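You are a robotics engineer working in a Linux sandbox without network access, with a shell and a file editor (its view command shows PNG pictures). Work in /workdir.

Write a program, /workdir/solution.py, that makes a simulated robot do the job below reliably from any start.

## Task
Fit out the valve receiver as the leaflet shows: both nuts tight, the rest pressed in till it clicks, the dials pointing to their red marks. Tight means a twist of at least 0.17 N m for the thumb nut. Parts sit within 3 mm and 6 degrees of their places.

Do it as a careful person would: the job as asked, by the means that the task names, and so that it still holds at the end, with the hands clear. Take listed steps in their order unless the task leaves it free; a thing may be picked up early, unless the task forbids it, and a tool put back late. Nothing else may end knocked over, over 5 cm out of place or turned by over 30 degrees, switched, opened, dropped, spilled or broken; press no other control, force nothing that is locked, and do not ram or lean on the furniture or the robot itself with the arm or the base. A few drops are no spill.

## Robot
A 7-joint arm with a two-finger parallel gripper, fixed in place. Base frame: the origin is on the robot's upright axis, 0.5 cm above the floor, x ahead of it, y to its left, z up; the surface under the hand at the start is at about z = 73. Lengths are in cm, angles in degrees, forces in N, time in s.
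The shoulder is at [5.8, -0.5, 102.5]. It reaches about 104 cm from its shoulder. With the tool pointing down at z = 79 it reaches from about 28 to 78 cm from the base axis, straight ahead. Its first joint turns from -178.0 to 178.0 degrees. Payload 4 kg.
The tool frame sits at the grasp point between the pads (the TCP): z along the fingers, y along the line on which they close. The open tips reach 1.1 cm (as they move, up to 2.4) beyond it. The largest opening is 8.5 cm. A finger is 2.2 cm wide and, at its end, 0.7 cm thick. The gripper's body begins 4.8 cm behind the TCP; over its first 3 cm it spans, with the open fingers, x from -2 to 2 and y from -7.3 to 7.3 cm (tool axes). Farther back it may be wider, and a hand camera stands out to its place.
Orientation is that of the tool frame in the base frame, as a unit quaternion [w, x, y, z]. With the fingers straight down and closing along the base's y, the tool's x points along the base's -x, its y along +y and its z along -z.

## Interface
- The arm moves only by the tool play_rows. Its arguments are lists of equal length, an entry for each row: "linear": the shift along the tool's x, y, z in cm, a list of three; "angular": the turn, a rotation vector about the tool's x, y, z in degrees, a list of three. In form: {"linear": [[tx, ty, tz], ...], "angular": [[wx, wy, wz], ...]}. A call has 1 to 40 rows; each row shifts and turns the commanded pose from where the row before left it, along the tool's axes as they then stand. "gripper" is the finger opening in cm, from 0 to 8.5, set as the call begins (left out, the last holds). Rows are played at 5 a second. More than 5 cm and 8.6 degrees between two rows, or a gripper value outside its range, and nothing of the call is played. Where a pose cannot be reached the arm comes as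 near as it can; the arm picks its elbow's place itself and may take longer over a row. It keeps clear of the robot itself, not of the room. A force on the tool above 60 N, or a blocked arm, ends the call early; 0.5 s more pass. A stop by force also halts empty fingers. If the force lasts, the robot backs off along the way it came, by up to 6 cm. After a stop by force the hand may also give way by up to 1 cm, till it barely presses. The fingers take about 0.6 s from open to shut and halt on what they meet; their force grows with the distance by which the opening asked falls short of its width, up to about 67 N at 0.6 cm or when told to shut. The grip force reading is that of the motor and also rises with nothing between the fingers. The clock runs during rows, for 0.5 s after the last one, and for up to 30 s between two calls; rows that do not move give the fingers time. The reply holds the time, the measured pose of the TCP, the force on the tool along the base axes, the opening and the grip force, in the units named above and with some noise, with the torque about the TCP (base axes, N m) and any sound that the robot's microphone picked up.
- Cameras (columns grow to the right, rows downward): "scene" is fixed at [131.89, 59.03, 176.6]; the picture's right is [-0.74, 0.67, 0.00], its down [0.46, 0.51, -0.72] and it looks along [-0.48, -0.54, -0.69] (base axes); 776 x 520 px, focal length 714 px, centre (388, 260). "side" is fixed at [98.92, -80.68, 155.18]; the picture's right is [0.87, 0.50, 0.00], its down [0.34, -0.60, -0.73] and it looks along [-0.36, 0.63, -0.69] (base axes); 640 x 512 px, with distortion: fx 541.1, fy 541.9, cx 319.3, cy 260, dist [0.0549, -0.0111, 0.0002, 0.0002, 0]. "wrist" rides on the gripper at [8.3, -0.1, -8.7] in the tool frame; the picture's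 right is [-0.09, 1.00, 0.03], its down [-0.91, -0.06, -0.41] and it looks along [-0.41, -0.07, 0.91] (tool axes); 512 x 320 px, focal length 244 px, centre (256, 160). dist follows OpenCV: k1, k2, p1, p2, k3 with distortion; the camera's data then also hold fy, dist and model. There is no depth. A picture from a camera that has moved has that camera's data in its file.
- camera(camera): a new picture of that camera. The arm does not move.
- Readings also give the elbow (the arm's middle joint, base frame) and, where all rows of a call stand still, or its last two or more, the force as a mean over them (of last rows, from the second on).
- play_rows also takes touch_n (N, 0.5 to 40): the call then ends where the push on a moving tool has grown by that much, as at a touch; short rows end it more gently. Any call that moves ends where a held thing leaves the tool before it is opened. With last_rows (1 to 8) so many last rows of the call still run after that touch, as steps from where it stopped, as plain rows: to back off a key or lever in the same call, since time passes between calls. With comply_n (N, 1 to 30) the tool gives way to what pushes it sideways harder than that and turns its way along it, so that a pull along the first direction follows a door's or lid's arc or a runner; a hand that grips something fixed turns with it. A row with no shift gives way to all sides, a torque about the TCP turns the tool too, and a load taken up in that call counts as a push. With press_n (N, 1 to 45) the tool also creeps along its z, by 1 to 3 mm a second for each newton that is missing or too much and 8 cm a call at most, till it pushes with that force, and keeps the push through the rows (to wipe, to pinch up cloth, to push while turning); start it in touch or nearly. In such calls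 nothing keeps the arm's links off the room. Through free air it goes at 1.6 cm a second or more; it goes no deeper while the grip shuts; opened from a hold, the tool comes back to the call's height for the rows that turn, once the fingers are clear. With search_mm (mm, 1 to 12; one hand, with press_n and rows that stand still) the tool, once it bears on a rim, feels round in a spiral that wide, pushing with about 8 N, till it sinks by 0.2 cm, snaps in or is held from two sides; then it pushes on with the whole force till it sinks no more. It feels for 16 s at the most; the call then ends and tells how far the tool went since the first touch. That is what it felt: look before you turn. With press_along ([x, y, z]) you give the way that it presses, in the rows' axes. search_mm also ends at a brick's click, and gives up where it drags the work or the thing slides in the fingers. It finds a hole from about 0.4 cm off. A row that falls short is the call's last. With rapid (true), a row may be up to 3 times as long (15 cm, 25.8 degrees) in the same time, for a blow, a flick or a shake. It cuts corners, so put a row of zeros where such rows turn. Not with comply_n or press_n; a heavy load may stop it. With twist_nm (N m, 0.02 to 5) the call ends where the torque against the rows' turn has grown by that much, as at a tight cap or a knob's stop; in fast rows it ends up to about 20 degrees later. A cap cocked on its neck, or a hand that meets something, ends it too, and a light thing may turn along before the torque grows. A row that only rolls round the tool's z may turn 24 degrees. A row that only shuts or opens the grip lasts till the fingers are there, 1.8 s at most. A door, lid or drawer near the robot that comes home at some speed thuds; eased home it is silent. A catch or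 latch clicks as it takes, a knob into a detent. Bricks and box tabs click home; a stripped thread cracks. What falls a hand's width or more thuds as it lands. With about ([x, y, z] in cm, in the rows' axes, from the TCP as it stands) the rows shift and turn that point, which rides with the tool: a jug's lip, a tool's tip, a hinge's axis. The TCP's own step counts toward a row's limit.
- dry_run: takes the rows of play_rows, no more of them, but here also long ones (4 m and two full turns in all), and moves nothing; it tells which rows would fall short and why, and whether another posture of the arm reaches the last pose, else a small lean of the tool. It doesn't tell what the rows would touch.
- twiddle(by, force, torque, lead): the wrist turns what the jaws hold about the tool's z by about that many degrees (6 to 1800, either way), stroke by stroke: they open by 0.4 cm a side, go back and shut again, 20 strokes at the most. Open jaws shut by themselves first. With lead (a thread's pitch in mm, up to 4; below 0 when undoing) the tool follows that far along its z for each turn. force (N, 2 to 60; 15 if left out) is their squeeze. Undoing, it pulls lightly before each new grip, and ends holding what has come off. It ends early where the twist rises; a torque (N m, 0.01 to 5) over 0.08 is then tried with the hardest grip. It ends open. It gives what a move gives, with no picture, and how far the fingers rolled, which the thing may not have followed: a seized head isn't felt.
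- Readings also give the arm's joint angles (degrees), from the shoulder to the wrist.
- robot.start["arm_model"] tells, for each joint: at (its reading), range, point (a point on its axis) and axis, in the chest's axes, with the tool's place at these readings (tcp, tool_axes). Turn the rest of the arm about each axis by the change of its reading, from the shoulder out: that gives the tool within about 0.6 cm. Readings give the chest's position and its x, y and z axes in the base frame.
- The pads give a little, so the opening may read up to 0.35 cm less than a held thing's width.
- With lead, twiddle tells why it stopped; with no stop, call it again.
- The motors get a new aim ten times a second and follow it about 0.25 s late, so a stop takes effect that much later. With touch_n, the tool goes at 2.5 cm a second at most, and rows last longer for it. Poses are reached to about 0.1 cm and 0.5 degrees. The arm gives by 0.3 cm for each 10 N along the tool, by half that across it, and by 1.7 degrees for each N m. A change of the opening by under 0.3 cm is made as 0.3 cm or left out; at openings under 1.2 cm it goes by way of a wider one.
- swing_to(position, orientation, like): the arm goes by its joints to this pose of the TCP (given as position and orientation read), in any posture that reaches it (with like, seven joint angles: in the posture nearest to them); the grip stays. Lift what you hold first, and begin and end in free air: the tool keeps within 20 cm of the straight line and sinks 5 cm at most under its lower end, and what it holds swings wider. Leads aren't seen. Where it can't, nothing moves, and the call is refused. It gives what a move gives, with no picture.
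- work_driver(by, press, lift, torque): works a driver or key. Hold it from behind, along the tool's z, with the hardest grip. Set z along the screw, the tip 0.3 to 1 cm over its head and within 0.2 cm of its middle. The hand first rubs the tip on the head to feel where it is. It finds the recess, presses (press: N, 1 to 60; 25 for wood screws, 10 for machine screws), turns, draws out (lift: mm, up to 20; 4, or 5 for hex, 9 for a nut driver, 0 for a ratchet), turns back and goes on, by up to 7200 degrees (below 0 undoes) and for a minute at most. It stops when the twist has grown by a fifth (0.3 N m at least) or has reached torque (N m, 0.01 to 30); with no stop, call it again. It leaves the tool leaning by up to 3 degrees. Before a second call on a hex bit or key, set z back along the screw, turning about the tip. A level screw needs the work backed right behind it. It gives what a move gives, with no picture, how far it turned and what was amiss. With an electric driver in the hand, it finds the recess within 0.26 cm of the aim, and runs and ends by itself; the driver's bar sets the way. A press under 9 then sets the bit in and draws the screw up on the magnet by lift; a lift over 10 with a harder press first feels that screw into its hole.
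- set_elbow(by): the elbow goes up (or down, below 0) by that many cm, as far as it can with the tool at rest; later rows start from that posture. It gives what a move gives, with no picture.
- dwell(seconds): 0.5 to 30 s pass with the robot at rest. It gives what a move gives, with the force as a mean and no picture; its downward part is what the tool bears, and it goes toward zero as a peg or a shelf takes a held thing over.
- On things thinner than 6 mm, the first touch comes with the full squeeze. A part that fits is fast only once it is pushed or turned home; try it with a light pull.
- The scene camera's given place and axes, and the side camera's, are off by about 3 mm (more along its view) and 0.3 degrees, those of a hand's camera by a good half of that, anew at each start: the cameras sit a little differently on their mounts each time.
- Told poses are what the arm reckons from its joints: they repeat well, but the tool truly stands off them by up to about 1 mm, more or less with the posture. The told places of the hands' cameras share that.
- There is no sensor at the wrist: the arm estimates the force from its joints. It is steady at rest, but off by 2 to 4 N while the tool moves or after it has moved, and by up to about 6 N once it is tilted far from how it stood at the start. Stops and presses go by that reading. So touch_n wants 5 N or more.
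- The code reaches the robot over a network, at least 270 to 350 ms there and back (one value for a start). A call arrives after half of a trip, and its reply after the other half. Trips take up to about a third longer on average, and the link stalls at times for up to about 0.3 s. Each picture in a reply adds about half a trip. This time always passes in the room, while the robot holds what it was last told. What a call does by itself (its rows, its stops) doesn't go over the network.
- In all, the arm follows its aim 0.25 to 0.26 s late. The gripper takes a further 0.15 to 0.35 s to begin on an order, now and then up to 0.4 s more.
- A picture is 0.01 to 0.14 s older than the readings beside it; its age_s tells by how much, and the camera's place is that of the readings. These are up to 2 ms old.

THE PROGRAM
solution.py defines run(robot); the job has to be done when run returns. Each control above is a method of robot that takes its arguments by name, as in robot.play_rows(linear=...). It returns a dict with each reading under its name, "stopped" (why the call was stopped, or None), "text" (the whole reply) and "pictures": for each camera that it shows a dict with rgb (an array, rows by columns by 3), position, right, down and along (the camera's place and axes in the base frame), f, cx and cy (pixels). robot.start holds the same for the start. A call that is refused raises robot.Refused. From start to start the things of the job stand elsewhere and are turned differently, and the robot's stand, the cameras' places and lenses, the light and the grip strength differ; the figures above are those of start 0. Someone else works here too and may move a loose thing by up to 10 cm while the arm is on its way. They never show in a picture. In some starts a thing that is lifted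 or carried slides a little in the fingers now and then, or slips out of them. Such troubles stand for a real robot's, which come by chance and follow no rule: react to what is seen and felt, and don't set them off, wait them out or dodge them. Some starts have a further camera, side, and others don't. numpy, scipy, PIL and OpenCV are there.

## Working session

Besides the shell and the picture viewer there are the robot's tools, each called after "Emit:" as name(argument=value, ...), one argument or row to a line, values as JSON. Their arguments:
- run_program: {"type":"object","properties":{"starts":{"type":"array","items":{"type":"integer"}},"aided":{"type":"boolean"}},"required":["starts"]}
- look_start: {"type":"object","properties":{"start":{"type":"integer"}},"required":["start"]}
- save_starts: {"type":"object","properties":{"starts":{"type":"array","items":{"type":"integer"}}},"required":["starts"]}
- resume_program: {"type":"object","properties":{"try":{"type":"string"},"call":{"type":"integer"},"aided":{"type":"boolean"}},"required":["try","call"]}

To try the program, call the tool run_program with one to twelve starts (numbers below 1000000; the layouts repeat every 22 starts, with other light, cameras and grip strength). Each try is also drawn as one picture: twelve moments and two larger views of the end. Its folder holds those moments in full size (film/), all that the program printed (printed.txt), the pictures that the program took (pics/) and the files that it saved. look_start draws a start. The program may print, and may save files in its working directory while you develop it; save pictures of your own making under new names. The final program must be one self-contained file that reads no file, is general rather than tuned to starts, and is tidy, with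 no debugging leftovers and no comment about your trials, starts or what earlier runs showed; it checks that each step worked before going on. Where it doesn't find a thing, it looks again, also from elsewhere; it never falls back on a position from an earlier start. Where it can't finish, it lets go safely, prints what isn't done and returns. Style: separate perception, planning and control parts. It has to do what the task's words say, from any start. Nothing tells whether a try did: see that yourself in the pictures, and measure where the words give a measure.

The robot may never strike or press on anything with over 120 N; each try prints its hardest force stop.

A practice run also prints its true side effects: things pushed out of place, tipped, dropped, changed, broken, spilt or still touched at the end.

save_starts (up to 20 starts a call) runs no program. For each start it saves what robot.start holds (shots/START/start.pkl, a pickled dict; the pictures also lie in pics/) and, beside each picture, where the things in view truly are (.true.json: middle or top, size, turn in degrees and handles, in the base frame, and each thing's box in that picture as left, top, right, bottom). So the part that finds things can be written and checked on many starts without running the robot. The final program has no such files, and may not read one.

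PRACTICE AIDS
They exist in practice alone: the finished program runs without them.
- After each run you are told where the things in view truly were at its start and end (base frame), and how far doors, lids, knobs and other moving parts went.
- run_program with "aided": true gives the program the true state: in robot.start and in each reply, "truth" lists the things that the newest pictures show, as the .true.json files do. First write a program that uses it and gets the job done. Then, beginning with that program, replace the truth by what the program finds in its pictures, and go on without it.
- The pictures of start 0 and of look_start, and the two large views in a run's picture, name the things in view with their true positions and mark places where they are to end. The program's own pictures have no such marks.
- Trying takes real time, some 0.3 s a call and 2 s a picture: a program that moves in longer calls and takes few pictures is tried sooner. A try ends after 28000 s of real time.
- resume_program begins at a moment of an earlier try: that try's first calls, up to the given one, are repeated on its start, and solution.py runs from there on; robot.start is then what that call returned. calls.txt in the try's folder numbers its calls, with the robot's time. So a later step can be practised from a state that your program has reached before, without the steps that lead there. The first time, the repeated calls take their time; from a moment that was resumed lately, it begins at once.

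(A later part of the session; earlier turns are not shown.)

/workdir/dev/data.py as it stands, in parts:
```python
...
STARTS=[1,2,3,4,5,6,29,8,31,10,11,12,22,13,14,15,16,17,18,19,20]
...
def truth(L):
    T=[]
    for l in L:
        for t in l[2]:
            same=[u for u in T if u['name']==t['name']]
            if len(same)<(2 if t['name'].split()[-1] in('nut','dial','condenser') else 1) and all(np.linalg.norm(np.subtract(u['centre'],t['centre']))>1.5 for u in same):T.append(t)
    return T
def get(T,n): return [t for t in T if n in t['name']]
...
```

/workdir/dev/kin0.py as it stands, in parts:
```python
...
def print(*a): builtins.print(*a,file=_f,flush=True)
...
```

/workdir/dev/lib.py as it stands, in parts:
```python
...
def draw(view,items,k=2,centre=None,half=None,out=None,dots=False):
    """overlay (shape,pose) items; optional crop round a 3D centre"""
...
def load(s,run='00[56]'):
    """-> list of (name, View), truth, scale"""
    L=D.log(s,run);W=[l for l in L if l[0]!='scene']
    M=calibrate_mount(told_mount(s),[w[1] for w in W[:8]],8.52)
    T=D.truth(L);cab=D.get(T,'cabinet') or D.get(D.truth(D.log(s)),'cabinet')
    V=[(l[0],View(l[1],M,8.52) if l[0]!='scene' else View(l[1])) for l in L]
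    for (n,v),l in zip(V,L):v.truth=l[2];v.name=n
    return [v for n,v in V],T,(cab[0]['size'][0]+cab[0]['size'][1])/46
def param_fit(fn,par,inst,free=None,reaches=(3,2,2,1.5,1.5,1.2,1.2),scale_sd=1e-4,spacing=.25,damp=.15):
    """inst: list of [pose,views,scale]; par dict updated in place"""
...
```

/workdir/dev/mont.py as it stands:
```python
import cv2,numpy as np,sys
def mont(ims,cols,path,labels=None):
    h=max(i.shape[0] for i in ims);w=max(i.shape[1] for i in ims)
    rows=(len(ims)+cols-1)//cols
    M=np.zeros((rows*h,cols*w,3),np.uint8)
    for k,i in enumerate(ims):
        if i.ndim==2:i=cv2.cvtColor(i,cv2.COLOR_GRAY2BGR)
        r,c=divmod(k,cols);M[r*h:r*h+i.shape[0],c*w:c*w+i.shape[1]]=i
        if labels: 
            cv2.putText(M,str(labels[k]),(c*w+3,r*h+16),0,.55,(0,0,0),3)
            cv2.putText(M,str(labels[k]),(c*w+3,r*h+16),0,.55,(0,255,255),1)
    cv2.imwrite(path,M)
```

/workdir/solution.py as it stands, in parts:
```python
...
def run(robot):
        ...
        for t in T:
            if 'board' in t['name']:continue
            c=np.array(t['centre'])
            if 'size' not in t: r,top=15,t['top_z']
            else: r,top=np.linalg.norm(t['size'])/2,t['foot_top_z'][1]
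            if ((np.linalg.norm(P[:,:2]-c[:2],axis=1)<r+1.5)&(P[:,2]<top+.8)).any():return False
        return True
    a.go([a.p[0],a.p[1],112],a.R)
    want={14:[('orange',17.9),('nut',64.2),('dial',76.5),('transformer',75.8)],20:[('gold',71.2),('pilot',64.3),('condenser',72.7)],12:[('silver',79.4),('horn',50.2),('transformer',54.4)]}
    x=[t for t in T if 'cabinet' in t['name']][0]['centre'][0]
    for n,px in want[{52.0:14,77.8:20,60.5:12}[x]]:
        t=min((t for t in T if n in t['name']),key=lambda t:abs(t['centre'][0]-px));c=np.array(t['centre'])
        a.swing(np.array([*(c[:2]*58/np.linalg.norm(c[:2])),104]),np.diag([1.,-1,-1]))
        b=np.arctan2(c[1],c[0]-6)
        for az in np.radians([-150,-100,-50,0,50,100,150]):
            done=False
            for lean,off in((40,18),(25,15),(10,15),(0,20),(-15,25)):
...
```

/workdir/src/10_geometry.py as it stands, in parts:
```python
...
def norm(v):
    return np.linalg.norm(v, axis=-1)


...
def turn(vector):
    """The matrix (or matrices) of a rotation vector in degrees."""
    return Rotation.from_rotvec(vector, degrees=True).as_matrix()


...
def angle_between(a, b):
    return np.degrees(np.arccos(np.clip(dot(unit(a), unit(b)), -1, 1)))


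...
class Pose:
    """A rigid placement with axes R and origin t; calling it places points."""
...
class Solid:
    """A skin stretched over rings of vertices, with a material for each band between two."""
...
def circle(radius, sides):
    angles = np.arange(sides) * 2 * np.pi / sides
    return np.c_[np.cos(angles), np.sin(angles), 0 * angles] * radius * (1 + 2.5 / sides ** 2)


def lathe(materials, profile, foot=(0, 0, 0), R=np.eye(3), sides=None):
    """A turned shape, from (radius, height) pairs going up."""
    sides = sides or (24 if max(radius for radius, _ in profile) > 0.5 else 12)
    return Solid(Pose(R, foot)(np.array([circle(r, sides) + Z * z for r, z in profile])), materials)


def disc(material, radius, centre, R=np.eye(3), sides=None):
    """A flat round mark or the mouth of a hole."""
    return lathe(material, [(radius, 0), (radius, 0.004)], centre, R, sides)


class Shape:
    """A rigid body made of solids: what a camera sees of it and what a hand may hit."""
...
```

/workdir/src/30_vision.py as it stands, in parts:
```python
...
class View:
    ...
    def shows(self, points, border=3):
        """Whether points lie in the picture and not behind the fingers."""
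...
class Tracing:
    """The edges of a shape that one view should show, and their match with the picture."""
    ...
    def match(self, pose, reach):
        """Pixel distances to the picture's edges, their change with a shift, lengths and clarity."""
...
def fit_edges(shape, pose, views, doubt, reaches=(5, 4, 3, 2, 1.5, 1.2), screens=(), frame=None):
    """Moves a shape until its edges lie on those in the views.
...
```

View /workdir/tmp/a.png

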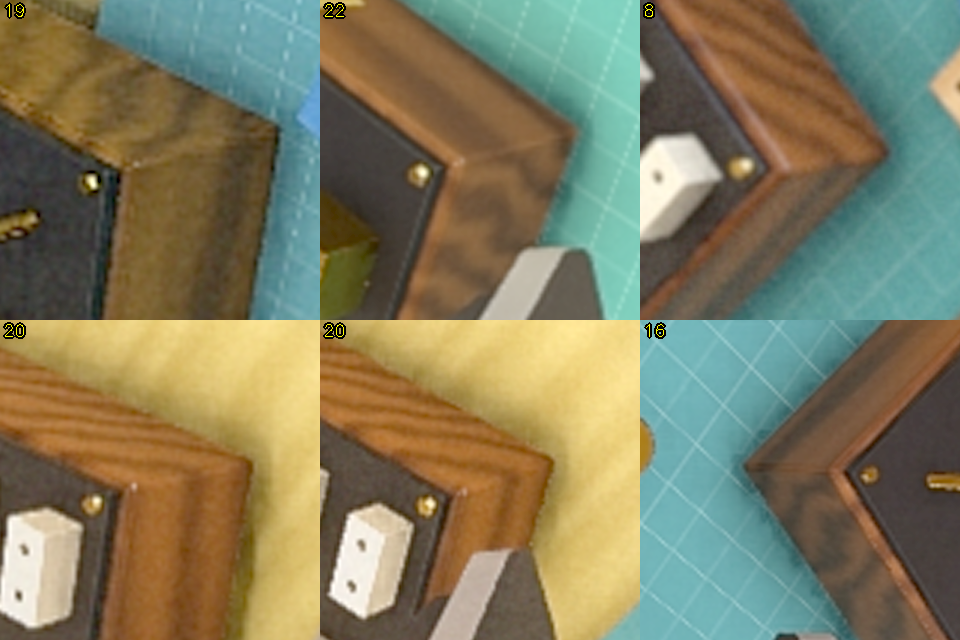

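```bash
cd /workdir && cat > dev/fitmat.py <<'EOF'
from lib import *
def mat(p):
    S=[box('teal',(p['w'],p['d'],.1),(p['x'],p['y'],-.1)),box('wood',(p['W'],p['D'],.7),(p['x'],p['y'],-.8))]
    for x in (p['v1'],p['v2'],p['v3']):
        S.append(box('white',(p['vs'],p['vs'],p['vh']),(x,p['vy'],0)))
        S+=[disc('hole',p['r'],(x+a*.6,p['vy']+b*.6,p['vh'])) for a in(-1,1) for b in(-1,1)]
    for x,y,k in((p['c1'],p['cy'],'c'),(p['c2'],p['cy'],'c'),(p['l1'],p['ly'],'l'),(p['l2'],p['ly'],'l')):
        S.append(box('white',(p[k+'w'],p[k+'d'],p[k+'h']),(x,y,0)))
        S+=[disc('hole',p['r'],(x+a*.8,y,p[k+'h'])) for a in(-1,1)]
    S+=[box('brass',(p['hs'],p['hs'],p['hh']),(p['hx'],p['hy'],0)),box('hole',(p['ho'],p['ho'],.004),(p['hx'],p['hy'],p['hh']))]
    S+=[box('brass',(p['is'],p['is'],p['ih']),(p['ix'],p['iy'],0)),disc('hole',p['r'],(p['ix'],p['iy'],p['ih']))]
    S+=[box('brass',(p['pw'],p['pd'],p['ph']),(p['px'],p['py'],0))]
    return S
p=dict(w=71,d=22.6,W=72,D=23.6,x=0,y=0,v1=-33,v2=-26.2,v3=-19.5,vy=6.9,vs=3,vh=1.2,r=.28,c1=-32.4,c2=-26,cy=-7,l1=-31.7,l2=-22.1,ly=-.1,cw=3,cd=1.6,ch=1.2,lw=3,ld=1.6,lh=1.2,hs=2.6,hh=1.7,hx=19.5,hy=8,ho=1.4,ih=1.2,ix=-19.6,iy=-7,pw=.8,pd=2.6,ph=4.2,px=25,py=8);p['is']=1.6
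if __name__=='__main__':
    inst=[]
    for s in D.STARTS[:12]:
        V,T,sc=load(s);V=[v for v in V if v.name!='scene'][::2];c=D.get(T,'board');print(s,sc,c)
        c=c[0]
        inst.append([Pose(turn(Z*c['yaw']),[*c['centre'][:2],c['foot_top_z'][0]+.8*sc]),V,sc*1.0035])
        if len(inst)==2:break
    mont([draw(v,[(Shape(mat(p),I[2]),I[0])],1.2) for I in inst for v in I[1][:3]],2,'/workdir/tmp/a.png')
EOF
time python dev/fitmat.py
```

```text
1 0.9434782608695652 [{'name': 'teal project board', 'centre': [58.5, 4.5, 76.6], 'size': [67.8, 22.2, 4.7], 'yaw': 83.0, 'tilt': 0, 'foot_top_z': [74.3, 79.0]}]
2 0.9804347826086955 [{'name': 'teal project board', 'centre': [55.7, -8.3, 75.8], 'size': [70.5, 23.1, 4.9], 'yaw': 90.0, 'tilt': 0, 'foot_top_z': [73.4, 78.3]}]
real	0m0.694s
user	0m0.629s
sys	0m0.064s
```

View /workdir/tmp/a.png

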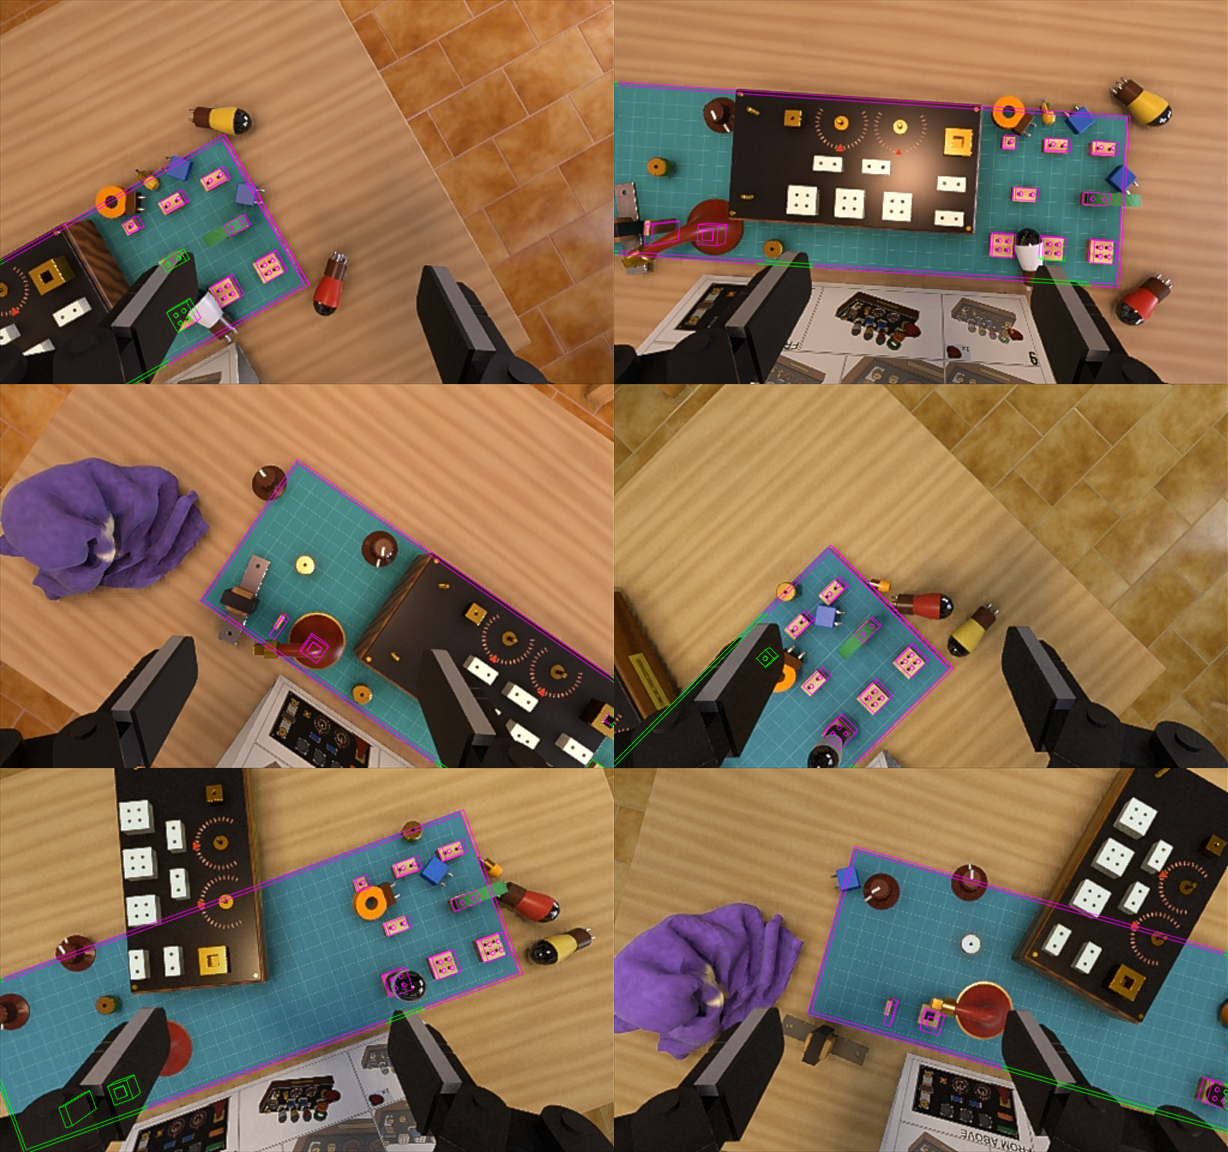

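```bash
cd /workdir && python - <<'EOF'
s=open('dev/fitmat.py').read()
s=s[:s.index("if __name__")]+'''if __name__=='__main__':
    inst=[];C=[]
    for s in D.STARTS:
        V,T,sc=load(s);V=[v for v in V if v.name!='scene'][::2];c=D.get(T,'board')[0];C.append(c)
        inst.append([Pose(turn(Z*c['yaw']),[*c['centre'][:2],c['foot_top_z'][0]+.8*sc]),V,sc*1.0035])
    p.update(hy=7.3,py=7.3,hx=19.8)
    param_fit(mat,p,inst,[k for k in p if k not in('x','y')],reaches=(6,5,4,3,2,2,1.5,1.2),scale_sd=1e-3,spacing=.6)
    for s,I,c in zip(D.STARTS,inst,C):print(s,I[0].t-[*c['centre'][:2],c['foot_top_z'][0]],round(angle_between(I[0].axis,Z),2),round(I[2],4),np.array(c['size'])/I[2])
    pickle.dump((p,[(I[0],I[2]) for I in inst]),open('/workdir/tmp/mat.pkl','wb'))
    ims=[]
    for c in ([22,7,1],[-34,9,0]):
      k=0
      for I in inst[1:]:
        P=I[0](np.array(c));V=[v for v in I[1] if v.shows(P[None],50)[0] and norm(v.camera.t-P)<25]
        if V and k<4:ims.append(draw(V[0],[(Shape(mat(p),I[2]),I[0])],centre=P,half=5.5,out=300));k+=1
    mont(ims,4,'/workdir/tmp/a.png')
'''
open('dev/fitmat.py','w').write(s)
EOF
time python dev/fitmat.py
```

```text
{'w': 71.771, 'd': 23.469, 'W': 71.705, 'D': 23.5, 'x': 0.0, 'y': 0.0, 'v1': -32.748, 'v2': -26.057, 'v3': -19.364, 'vy': 7.005, 'vs': 3.031, 'vh': 1.197, 'r': 0.205, 'c1': -32.15, 'c2': -25.761, 'cy': -6.783, 'l1': -31.468, 'l2': -21.963, 'ly': 0.013, 'cw': 3.016, 'cd': 1.811, 'ch': 1.208, 'lw': 3.009, 'ld': 1.8, 'lh': 1.206, 'hs': 2.588, 'hh': 1.487, 'hx': 19.941, 'hy': 7.204, 'ho': 1.235, 'ih': 1.216, 'ix': -19.47, 'iy': -6.786, 'pw': 0.581, 'pd': 1.766, 'ph': 4.211, 'px': 25.341, 'py': 7.194, 'is': 1.607} support 0.479
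1 [-0.02  0.07  0.65] 0.1 0.9442 [71.8  23.51  4.98]
2 [0.02 0.08 0.72] 0.1 0.9808 [71.88 23.55  5.  ]
3 [0.03 0.   0.67] 0.03 0.9631 [71.96 23.57  4.98]
4 [-0.03  0.02  0.8 ] 0.03 0.9325 [71.95 23.59  4.93]
5 [-0.03  0.04  0.66] 0.07 0.9351 [71.97 23.53  5.03]
6 [-0.11  0.07  0.71] 0.03 0.9281 [71.86 23.6   4.96]
29 [-0.06  0.01  0.74] 0.12 0.9685 [71.96 23.54  4.96]
8 [-0.05 -0.04  0.74] 0.12 0.9892 [71.88 23.55  4.95]
31 [0.05 0.02 0.8 ] 0.04 0.9733 [71.82 23.53  4.93]
10 [-0.01  0.03  0.77] 0.17 0.9595 [71.81 23.55  5.  ]
11 [0.05 0.08 0.71] 0.06 0.9984 [71.82 23.54  5.01]
12 [0.04 0.01 0.74] 0.19 0.9296 [71.75 23.56  4.95]
22 [0.06 0.02 0.72] 0.04 0.9884 [71.83 23.57  4.96]
13 [0.   0.13 0.72] 0.12 0.9548 [71.74 23.56  4.92]
14 [0.02 0.02 0.69] 0.11 0.9276 [71.91 23.61  4.96]
15 [0.02 0.02 0.69] 0.29 0.9296 [71.75 23.56  4.95]
16 [0.16 0.09 0.69] 0.17 0.9296 [71.75 23.56  4.95]
17 [-0.   -0.09  0.77] 0.19 0.928 [71.77 23.49  4.96]
18 [ 0.09 -0.04  0.8 ] 0.25 0.9927 [71.73 23.57  4.94]
19 [-0.05 -0.02  0.78] 0.06 0.9725 [71.88 23.55  4.94]
20 [-0.02 -0.01  0.74] 0.05 0.958 [71.92 23.59  5.01]
real	0m41.989s
user	0m41.056s
sys	0m0.920s
```

View /workdir/tmp/a.png

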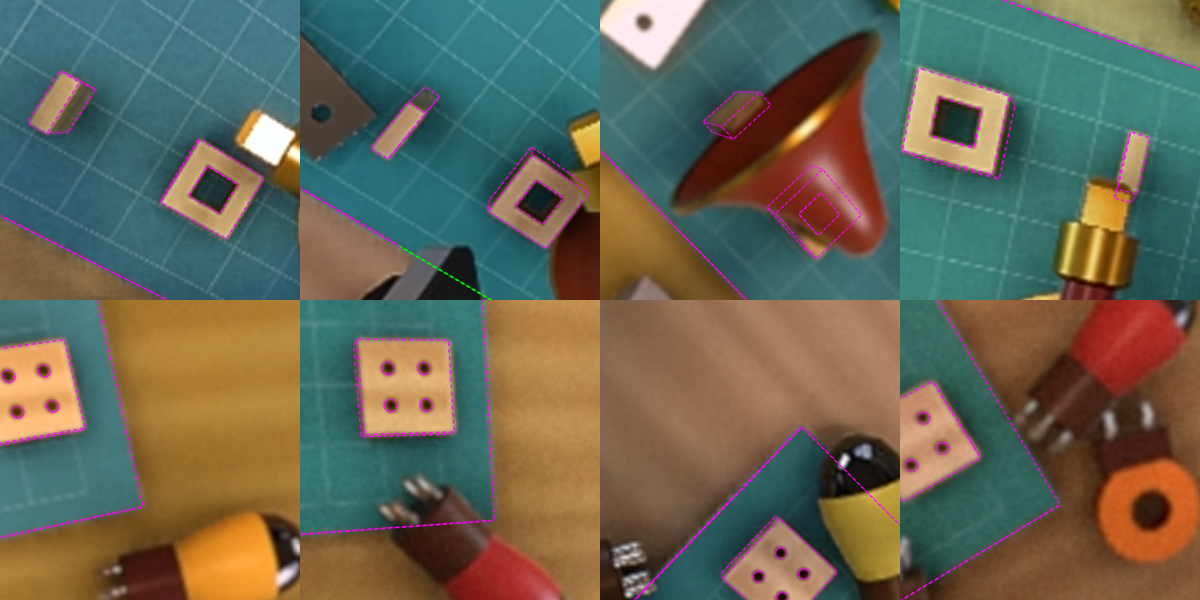

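```bash
cd /workdir && cat > dev/fitparts.py <<'EOF'
from lib import *
def pins(p,xy): return [lathe('steel',[(p['pr']*.55,-p['pl']),(p['pr'],-p['pl']+.2),(p['pr'],0)],(x,y,0)) for x,y in xy]
def valve(p,col='gold'):
    return [lathe(['brown','brown',col,col,col,'mirror','mirror','mirror'],[(p['br'],0),(p['br'],p['bh']),(p['r0'],p['bh']),(p['r1'],p['z1']),(p['r2'],p['z2']),(p['r3'],p['z3']),(p['r4'],6.3),(p['r5'],7.05),(p['r6'],p['z6'])])]+pins(p,product((-.6,.6),repeat=2))
def coil(p,col='orange'):
    U=turn(X*90)
    return [box('brown',(p['bw'],p['bd'],p['bh'])),lathe(col,[(p['R'],-p['t']/2),(p['R'],p['t']/2)],(0,0,p['zc']),U,32)]+[disc('hole',p['r'],(0,-s*p['t']/2,p['zc']),turn(X*90*s)) for s in(1,-1)]+pins(p,[(-.8,0),(.8,0)])
def cond(p): return [box('blue',(p['w'],p['d'],p['h']))]+pins(p,[(-.8,0),(.8,0)])
def pilot(p): return [lathe(['brass','amber','amber','amber'],[(p['r0'],0),(p['r0'],p['z1']),(p['r2'],p['z2']),(p['r3'],p['z3']),(p['r4'],p['z4'])])]+pins(p,[(0,0)])
def nut(p): return [lathe('brass',[(p['r0'],0),(p['r0'],p['z1']),(p['R'],p['z2']),(p['R'],p['h'])]),disc('hole',p['r'],(0,0,p['h'])),disc('hole',p['r'],(0,0,0),turn(X*180))]
def dial(p): return [lathe('brown',[(p['R'],0),(p['R'],p['z1']),(p['r2'],p['z2']),(p['r3'],p['h'])],sides=32),box('white',(p['ml'],p['mw'],.02),(p['mx'],0,p['h'])),box('white',(p['nl'],p['mw'],.02),(p['nx'],0,p['nz']))]
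def trafo(p): return [box('steel',(p['sw'],p['sl'],p['st'])),box('iron',(p['cw'],p['cd'],p['h']-p['st']),(0,0,p['st'])),box('yellow',(p['ww'],p['wd'],p['wh']),(0,0,p['wz']))]+[disc('any',p['r'],(0,y*p['hy'],p['st'])) for y in(-1,1)]
PIN=dict(pr=.17,pl=1.)
M={'gold valve':(valve,dict(br=1.2,bh=1.8,r0=1.1,r1=1.35,z1=2.9,r2=1.8,z2=4.7,r3=1.78,z3=5.3,r4=1.5,r5=.95,r6=.3,z6=7.5,**PIN)),
'orange':(coil,dict(bw=2.6,bd=1.3,bh=1.2,R=2.1,t=1.5,zc=3.1,r=.85,**PIN)),
'green':(lambda p:coil(p,'green'),dict(bw=2.6,bd=1.3,bh=1.2,R=2.7,t=1.5,zc=3.7,r=1.2,**PIN)),
'condenser':(cond,dict(w=2.8,d=1.4,h=2.6,**PIN)),
'pilot':(pilot,dict(r0=.7,z1=1.3,r2=.8,z2=1.8,r3=.6,z3=2.5,r4=.15,z4=2.8,**PIN)),
'nut':(nut,dict(r0=.75,z1=.5,R=1.22,z2=.65,h=1.8,r=.25)),
'dial':(dial,dict(R=2.3,z1=.2,r2=1.2,z2=.6,r3=1.1,h=2.2,ml=.8,mw=.16,mx=.6,nl=1.,nx=1.8,nz=.5)),
'transformer':(trafo,dict(sw=2.4,sl=12.4,st=.2,cw=4.2,cd=1.7,h=4.2,ww=2.4,wd=3.2,wh=2,wz=1.2,r=.3,hy=5))}
M['red valve']=(lambda p:valve(p,'red'),M['gold valve'][1]);M['silver valve']=(lambda p:valve(p,'silver'),M['gold valve'][1])
def views_of(V,t):
    out=[]
    for v in V:
        if v.name=='scene':continue
        c=np.array(t['centre'])
        if any(u['name']==t['name'] and norm(u['centre']-c)<.15 for u in v.truth) and v.shows(c+.45*max(t['size'])*np.array([[0,0,0],X,Y,-X,-Y]),8).all():out.append(v)
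    return sorted(out,key=lambda v:norm(v.camera.t-c))[:4]
if __name__=='__main__':
  R=[]
  for s,run in [(s,'00[56]') for s in D.STARTS]+[(14,'007'),(20,'007'),(12,'007')]:
    V,T,sc=load(s,run)
    for key,(fn,p) in M.items():
        sh=Shape(fn(p),sc)
        for t in D.get(T,key):
            W=views_of(V,t)
            if len(W)<2:continue
            C=[];ti=t['tilt']
            for a in range(0,360,12 if ti>30 else 60 if ti>2 else 360):
                for b in ([0] if key in('nut','pilot') else range(0,90,22) if 'valve' in key else (-20,0,20,90) if ti>30 else range(0,360 if key=='dial' else 180,10)):
                    Rm=turn(Z*a)@turn(X*ti)@turn(Z*b);po=Pose(Rm,t['centre']-Rm@sh.middle);q=0
                    for v in W[:2]:
                        tr=Tracing(sh,po,v)
                        if len(tr.points):m,_,le,cl=tr.match(po,3);q+=(le*cl/(1+(m/2.5)**2)).sum()/le.sum()
                    C.append((q,po))
            C.sort(key=lambda c:-c[0])
            f=max((fit_edges(sh,c[1],W,[.1,.1,.1,15,15,30],(4,3,2,1.5,1.2)) for c in C[:4]),key=lambda f:f.support)
            R.append((key,s,run,f.pose,[V.index(v) for v in W],sc,f.support,t))
    print(s,[round(float(r[6]),2) for r in R if r[1:3]==(s,run)],flush=True)
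  pickle.dump(R,open('/workdir/tmp/parts.pkl','wb'))
EOF
time python dev/fitparts.py
```

```text
1 [0.32, 0.55, 0.35, 0.32, 0.34, 0.44, 0.52, 0.51, 0.3, 0.27, 0.42, 0.27, 0.29]
2 [0.28, 0.51, 0.41, 0.31, 0.32, 0.42, 0.47, 0.49, 0.32, 0.26, 0.3, 0.4]
3 [0.28, 0.37, 0.35, 0.28, 0.28, 0.36, 0.42, 0.21, 0.28, 0.27, 0.31, 0.31, 0.31]
4 [0.3, 0.4, 0.33, 0.31, 0.35, 0.48, 0.5, 0.45, 0.25, 0.31, 0.39, 0.32, 0.43]
5 [0.44, 0.48, 0.32, 0.41, 0.41, 0.43, 0.49, 0.46, 0.29, 0.27, 0.41, 0.26, 0.32]
6 [0.25, 0.37, 0.3, 0.31, 0.27, 0.43, 0.42, 0.49, 0.27, 0.28, 0.27, 0.35, 0.33]
29 [0.26, 0.52, 0.32, 0.36, 0.31, 0.44, 0.51, 0.52, 0.28, 0.26, 0.41, 0.28, 0.33]
8 [0.25, 0.45, 0.27, 0.36, 0.38, 0.3, 0.35, 0.37, 0.21, 0.23, 0.25, 0.26, 0.26]
31 [0.4, 0.45, 0.33, 0.3, 0.36, 0.41, 0.54, 0.46, 0.31, 0.25, 0.43, 0.3, 0.3]
10 [0.32, 0.4, 0.31, 0.38, 0.35, 0.41, 0.47, 0.44, 0.23, 0.28, 0.36, 0.29, 0.3]
11 [0.32, 0.49, 0.42, 0.38, 0.39, 0.52, 0.54, 0.54, 0.3, 0.28, 0.42, 0.36, 0.35]
12 [0.34, 0.52, 0.39, 0.4, 0.51, 0.48, 0.55, 0.5, 0.26, 0.29, 0.46, 0.31, 0.37]
22 [0.52, 0.35, 0.34, 0.33, 0.43, 0.57, 0.54, 0.26, 0.22, 0.39, 0.29, 0.32]
13 [0.32, 0.42, 0.37, 0.29, 0.34, 0.44, 0.52, 0.45, 0.27, 0.28, 0.32, 0.38, 0.28]
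14 [0.27, 0.46, 0.28, 0.32, 0.32, 0.33, 0.32, 0.47, 0.28, 0.23, 0.37, 0.31, 0.28]
15 [0.37, 0.39, 0.29, 0.3, 0.36, 0.4, 0.49, 0.41, 0.26, 0.23, 0.32, 0.29, 0.35]
16 [0.48, 0.45, 0.45, 0.43, 0.31, 0.49, 0.57, 0.54, 0.29, 0.26, 0.42, 0.31, 0.31]
17 [0.3, 0.42, 0.27, 0.31, 0.29, 0.33, 0.48, 0.44, 0.27, 0.23, 0.3, 0.28, 0.26]
18 [0.25, 0.41, 0.28, 0.38, 0.36, 0.44, 0.5, 0.45, 0.25, 0.25, 0.36, 0.29, 0.37]
19 [0.34, 0.48, 0.32, 0.32, 0.4, 0.42, 0.45, 0.52, 0.27, 0.28, 0.47, 0.31, 0.36]
20 [0.3, 0.47, 0.33, 0.46, 0.35, 0.44, 0.52, 0.49, 0.27, 0.25, 0.43, 0.34, 0.35]
14 [0.31, 0.2, 0.24, 0.17, 0.25, 0.25, 0.4, 0.33, 0.2, 0.32, 0.25]
20 [0.22, 0.3, 0.33]
12 [0.54, 0.39, 0.28, 0.2]
real	1m5.277s
user	1m5.055s
sys	0m0.165s
```

```bash
cd /workdir && cat > dev/fitparts2.py <<'EOF'
from fitparts import *
R=pickle.load(open('/workdir/tmp/parts.pkl','rb'))
inst={}
for s,run in sorted({r[1:3] for r in R}):
    V,T,sc=load(s,run)
    for r in R:
        if r[1:3]==(s,run):inst.setdefault(r[0].split()[-1],[]).append([r[3],[V[i] for i in r[4]],r[5]*1.002,r])
ims=[];out={}
for key,I in inst.items():
    fn,p=M.get(key) or M['gold valve'];print(key,np.mean([np.array(i[3][7]['size'])/i[2] for i in I],0))
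    thr=np.percentile([i[3][6] for i in I],35);G=[i[:3] for i in I if i[3][6]>thr or norm(i[1][0].camera.t-i[0].t)<15]
    param_fit(fn,p,G,reaches=(4,3,3,2,2,1.5,1.5,1.2,1.2))
    G.sort(key=lambda i:norm(i[1][0].camera.t-i[0].t))
    for g,k in((G[0],0),(G[1],1)):
        sh=Shape(fn(p),g[2]);ims.append(draw(g[1][k],[(sh,g[0])],centre=g[0](sh.middle),half=sh.radius*1.05,out=280))
    out[key]=p
    for i in I:
        for v in i[1]:v.__dict__.pop('tones',None)
pickle.dump(out,open('/workdir/tmp/par.pkl','wb'))
mont(ims,4,'/workdir/tmp/a.png')
EOF
time python dev/fitparts2.py
```

```text
valve [3.59 3.59 8.49]
{'br': 1.325, 'bh': 2.152, 'r0': 1.268, 'r1': 1.381, 'z1': 2.716, 'r2': 1.81, 'z2': 4.591, 'r3': 1.751, 'z3': 5.583, 'r4': 1.528, 'r5': 0.985, 'r6': 0.235, 'z6': 7.374, 'pr': 0.12, 'pl': 1.043} support 0.509
orange [4.19 1.5  6.17]
{'bw': 2.893, 'bd': 1.357, 'bh': 1.281, 'R': 2.105, 't': 1.369, 'zc': 3.137, 'r': 0.859, 'pr': 0.17, 'pl': 1.052} support 0.537
green [5.38 1.5  7.35]
{'bw': 2.907, 'bd': 1.318, 'bh': 1.39, 'R': 2.7, 't': 1.4, 'zc': 3.973, 'r': 1.478, 'pr': 0.168, 'pl': 0.996} support 0.496
condenser [2.8  1.4  3.59]
{'w': 2.713, 'd': 1.096, 'h': 2.52, 'pr': 0.145, 'pl': 1.016} support 0.437
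pilot [1.6  1.6  3.79]
{'r0': 0.685, 'z1': 1.267, 'r2': 0.811, 'z2': 1.861, 'r3': 0.606, 'z3': 2.546, 'r4': 0.276, 'z4': 2.727, 'pr': 0.139, 'pl': 1.016} support 0.468
nut [2.49 2.49 1.81]
{'r0': 0.756, 'z1': 0.476, 'R': 1.203, 'z2': 0.63, 'h': 1.729, 'r': 0.226} support 0.529
dial [4.88 4.65 2.18]
{'R': 2.476, 'z1': 0.023, 'r2': 1.159, 'z2': 0.477, 'r3': 1.103, 'h': 2.13, 'ml': 1.164, 'mw': 0.308, 'mx': 0.542, 'nl': 1.028, 'nx': 1.992, 'nz': 0.401} support 0.544
transformer [ 4.2  12.39  4.2 ]
{'sw': 2.608, 'sl': 12.359, 'st': 0.037, 'cw': 4.124, 'cd': 1.756, 'h': 3.797, 'ww': 2.732, 'wd': 3.126, 'wh': 2.069, 'wz': 0.931, 'r': 0.285, 'hy': 4.981} support 0.577
real	0m17.035s
user	0m16.451s
sys	0m0.556s
```

View /workdir/tmp/a.png

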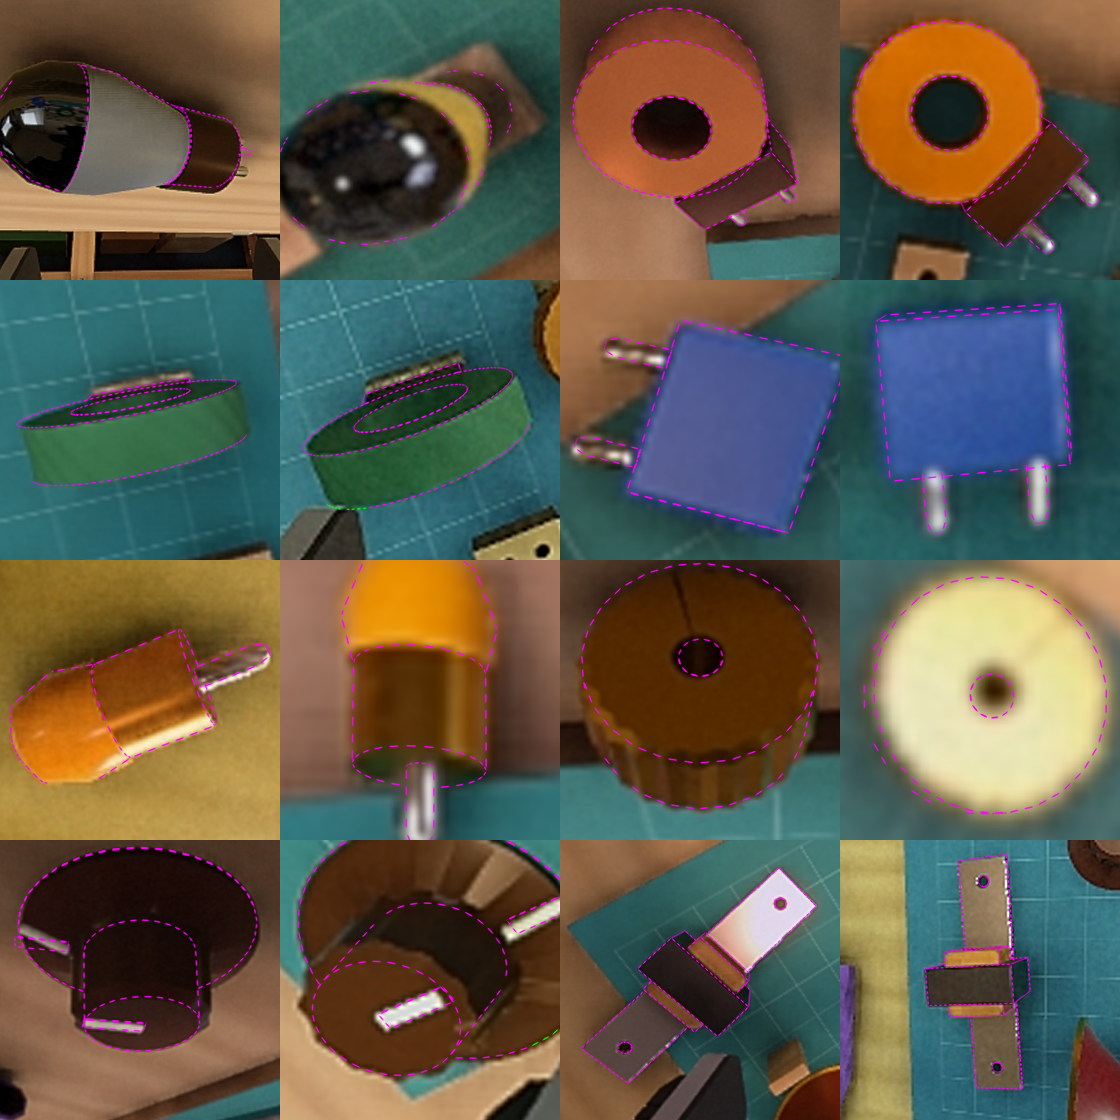

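```bash
cd /workdir && cat > tmp/t3.py <<'EOF'
import sys;sys.path.insert(0,'/workdir/dev')
from fitparts import *
ims=[];lab=[]
for s in D.STARTS:
    V,T,sc=load(s);t=D.get(T,'horn')[0];W=views_of(V,t);print(s,t['tilt'],t['yaw'],np.array(t['size'])/sc,len(W),np.diff(t['foot_top_z'])/sc,end=' | ')
    if s in(1,2,3,4,5,6):
        for v in (W[0],W[-1]):ims.append(draw(v,[],centre=np.array(t['centre']),half=7,out=250));lab.append((s,t['tilt']))
mont(ims,4,'/workdir/tmp/a.png',lab)
EOF
python tmp/t3.py
```

```text
1 90 26.0 [ 7.63  6.57 11.34] 4 [6.68] | 2 90 1.0 [ 7.55  6.63 11.32] 4 [6.53] | 3 0 -174.0 [ 7.58  6.54 11.32] 3 [11.32] | 4 90 11.0 [ 7.63  6.56 11.29] 4 [6.56] | 5 0 174.0 [ 7.61  6.65 11.37] 4 [11.37] | 6 0 -132.0 [ 7.56  6.59 11.34] 4 [11.34] | 29 90 -89.0 [ 7.65  6.62 11.27] 4 [6.62] | 8 0 -179.0 [ 7.6   6.59 11.35] 4 [11.35] | 31 0 -142.0 [ 7.63  6.6  11.35] 4 [11.35] | 10 0 -174.0 [ 7.63  6.59 11.29] 4 [11.29] | 11 90 -100.0 [ 7.63  6.63 11.35] 4 [6.53] | 12 86 4.0 [ 7.56  6.59 11.34] 4 [7.56] | 22 90 79.0 [ 7.6   6.59 11.35] 4 [6.59] | 13 0 -131.0 [ 7.56  6.62 11.34] 4 [11.34] | 14 0 45.0 [ 7.56  6.59 11.34] 4 [11.23] | 15 0 -141.0 [ 7.56  6.59 11.34] 4 [11.34] | 16 0 176.0 [ 7.56  6.59 11.34] 4 [11.34] | 17 0 175.0 [ 7.56  6.59 11.34] 2 [11.34] | 18 0 -177.0 [ 7.58  6.57 11.32] 3 [11.32] | 19 0 180.0 [ 7.63  6.6  11.35] 4 [11.35] | 20 0 179.0 [ 7.63  6.59 11.29] 4 [11.29] | 
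```

View /workdir/tmp/a.png

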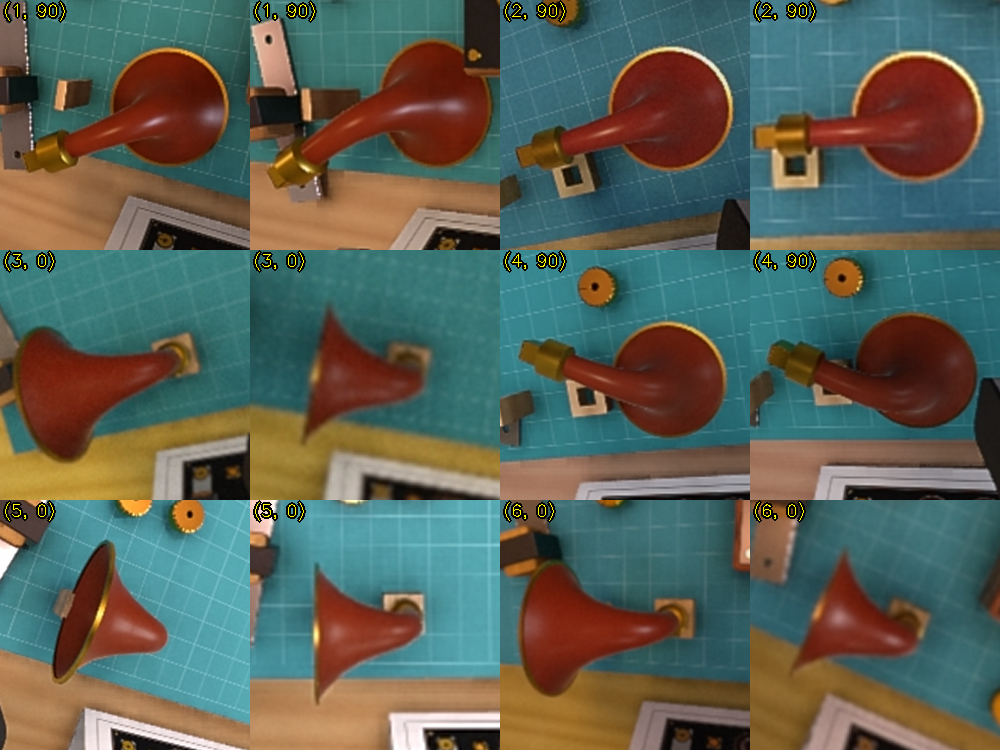

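```bash
cd /workdir && cat > dev/fithorn.py <<'EOF'
from fitparts import *
def horn(p):
    st=[(0,p['ch'],0,p['r0']),(p['x1'],3,8,p['r1']),(p['x2'],4.3,25,p['r2']),(p['x3'],5.4,45,p['r3']),(2.4,p['z4'],66,p['r4']),(3.6,p['z5'],82,p['r5']),(4.5,p['zc'],90,p['r6']),(5.1,p['zc'],90,p['r7']),(p['x8'],p['zc'],90,p['r8']),(p['x9'],p['zc'],90,p['r9'])]
    return [Solid([Pose(turn(Y*a),(x,0,z))(circle(r,24)) for x,z,a,r in st],['red']*8+['brass']),lathe('brass',[(p['cr'],0),(p['cr'],p['ch'])]),box('brass',(p['pw'],p['pw'],p['pl']),(0,0,-p['pl']))]
p=dict(ch=1.2,r0=.55,x1=.1,r1=.58,x2=.5,r2=.65,x3=1.2,r3=.8,z4=6.15,r4=1.1,z5=6.45,r5=1.6,zc=6.5,r6=2.2,r7=2.9,x8=5.5,r8=3.6,x9=5.65,r9=3.8,cr=.9,pw=1.1,pl=1.05)
inst=[];R2=[]
for s in D.STARTS:
    V,T,sc=load(s);t=D.get(T,'horn')[0];W=views_of(V,t);sh=Shape(horn(p),sc);C=[]
    for a in range(0,360,10):
      for b in ((0,90,-90) if s==12 else (0,)):
        Rm=turn(Z*a)@turn(Y*t['tilt'])@turn(Z*b);po=Pose(Rm,t['centre']-Rm@sh.middle);q=0
        for v in W[:2]:
            tr=Tracing(sh,po,v);m,_,le,cl=tr.match(po,5);q+=(le*cl/(1+(m/4)**2)).sum()/le.sum()
        C.append((q,po))
    C.sort(key=lambda c:-c[0])
    f=max((fit_edges(sh,c[1],W,[.1,.1,.1,5,5,5],(6,4,3,2,1.5,1.2)) for c in C[:4]),key=lambda f:f.support)
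    inst.append([f.pose,W,sc*1.002]);R2.append([V.index(v) for v in W]+[t])
param_fit(horn,p,inst,reaches=(5,4,3,3,2,2,1.5,1.5,1.2))
pickle.dump([('horn',s,'00[56]',I[0],r[:-1],I[2],.5,r[-1]) for s,I,r in zip(D.STARTS,inst,R2)],open('/workdir/tmp/horn.pkl','wb'))
ims=[]
for i in (0,2,4,11):
    g=inst[i];sh=Shape(horn(p),g[2]);ims+=[draw(g[1][k],[(sh,g[0])],centre=g[0](sh.middle),half=7,out=280) for k in(1,-1)]
def dial(p): return [lathe('brown',[(p['R'],0),(p['R'],p['z1']),(p['r2'],p['z2']),(p['r3'],p['z3']),(p['r4'],2.2)],sides=32),box('white',(p['ml'],p['mw'],.02),(p['mx'],0,2.2)),box('white',(p['nl'],p['mw'],.02),(p['nx'],0,p['nz']),turn(Y*17))]
R=pickle.load(open('/workdir/tmp/parts.pkl','rb'));par=pickle.load(open('/workdir/tmp/par.pkl','rb'))
for key,fn,p,fix in(('dial',dial,dict(R=2.5,z1=.15,r2=1.3,z2=.55,r3=1.25,z3=2,r4=1.1,ml=1,mw=.2,mx=.55,nl=1,nx=2,nz=.4),[]),('transformer',trafo,{**par['transformer'],'h':4.2,'st':.35,'wz':1.3},['h'])):
    I=[]
    for r in R:
        if r[0]==key:V,T,sc=load(*r[1:3]);I.append([r[3],[V[i] for i in r[4]],sc*1.002])
    param_fit(fn,p,I,[k for k in p if k not in fix],reaches=(3,3,2,2,1.5,1.5,1.2))
    I.sort(key=lambda i:norm(i[1][0].camera.t-i[0].t))
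    for g,k in ((I[0],2),(I[1],1)):sh=Shape(fn(p),g[2]);ims.append(draw(g[1][k],[(sh,g[0])],centre=g[0](sh.middle),half=sh.radius*.9,out=280))
mont(ims,4,'/workdir/tmp/a.png')
EOF
time python dev/fithorn.py
```

```text
{'ch': 1.417, 'r0': 0.758, 'x1': -0.07, 'r1': 0.67, 'x2': 0.096, 'r2': 0.795, 'x3': 0.648, 'r3': 0.912, 'z4': 6.321, 'r4': 1.333, 'z5': 6.308, 'r5': 1.911, 'zc': 6.336, 'r6': 2.606, 'r7': 3.351, 'x8': 5.379, 'r8': 3.766, 'x9': 5.464, 'r9': 3.859, 'cr': 1.059, 'pw': 1.139, 'pl': 1.204} support 0.412
{'R': 2.471, 'z1': 0.044, 'r2': 1.335, 'z2': 0.466, 'r3': 1.122, 'z3': 2.143, 'r4': 0.887, 'ml': 1.168, 'mw': 0.299, 'mx': 0.534, 'nl': 1.071, 'nx': 1.979, 'nz': 0.428} support 0.513
{'sw': 2.584, 'sl': 12.35, 'st': 0.346, 'cw': 4.089, 'cd': 1.718, 'h': 4.2, 'ww': 2.731, 'wd': 3.124, 'wh': 2.044, 'wz': 1.263, 'r': 0.279, 'hy': 4.976} support 0.491
real	0m19.345s
user	0m18.566s
sys	0m0.772s
```

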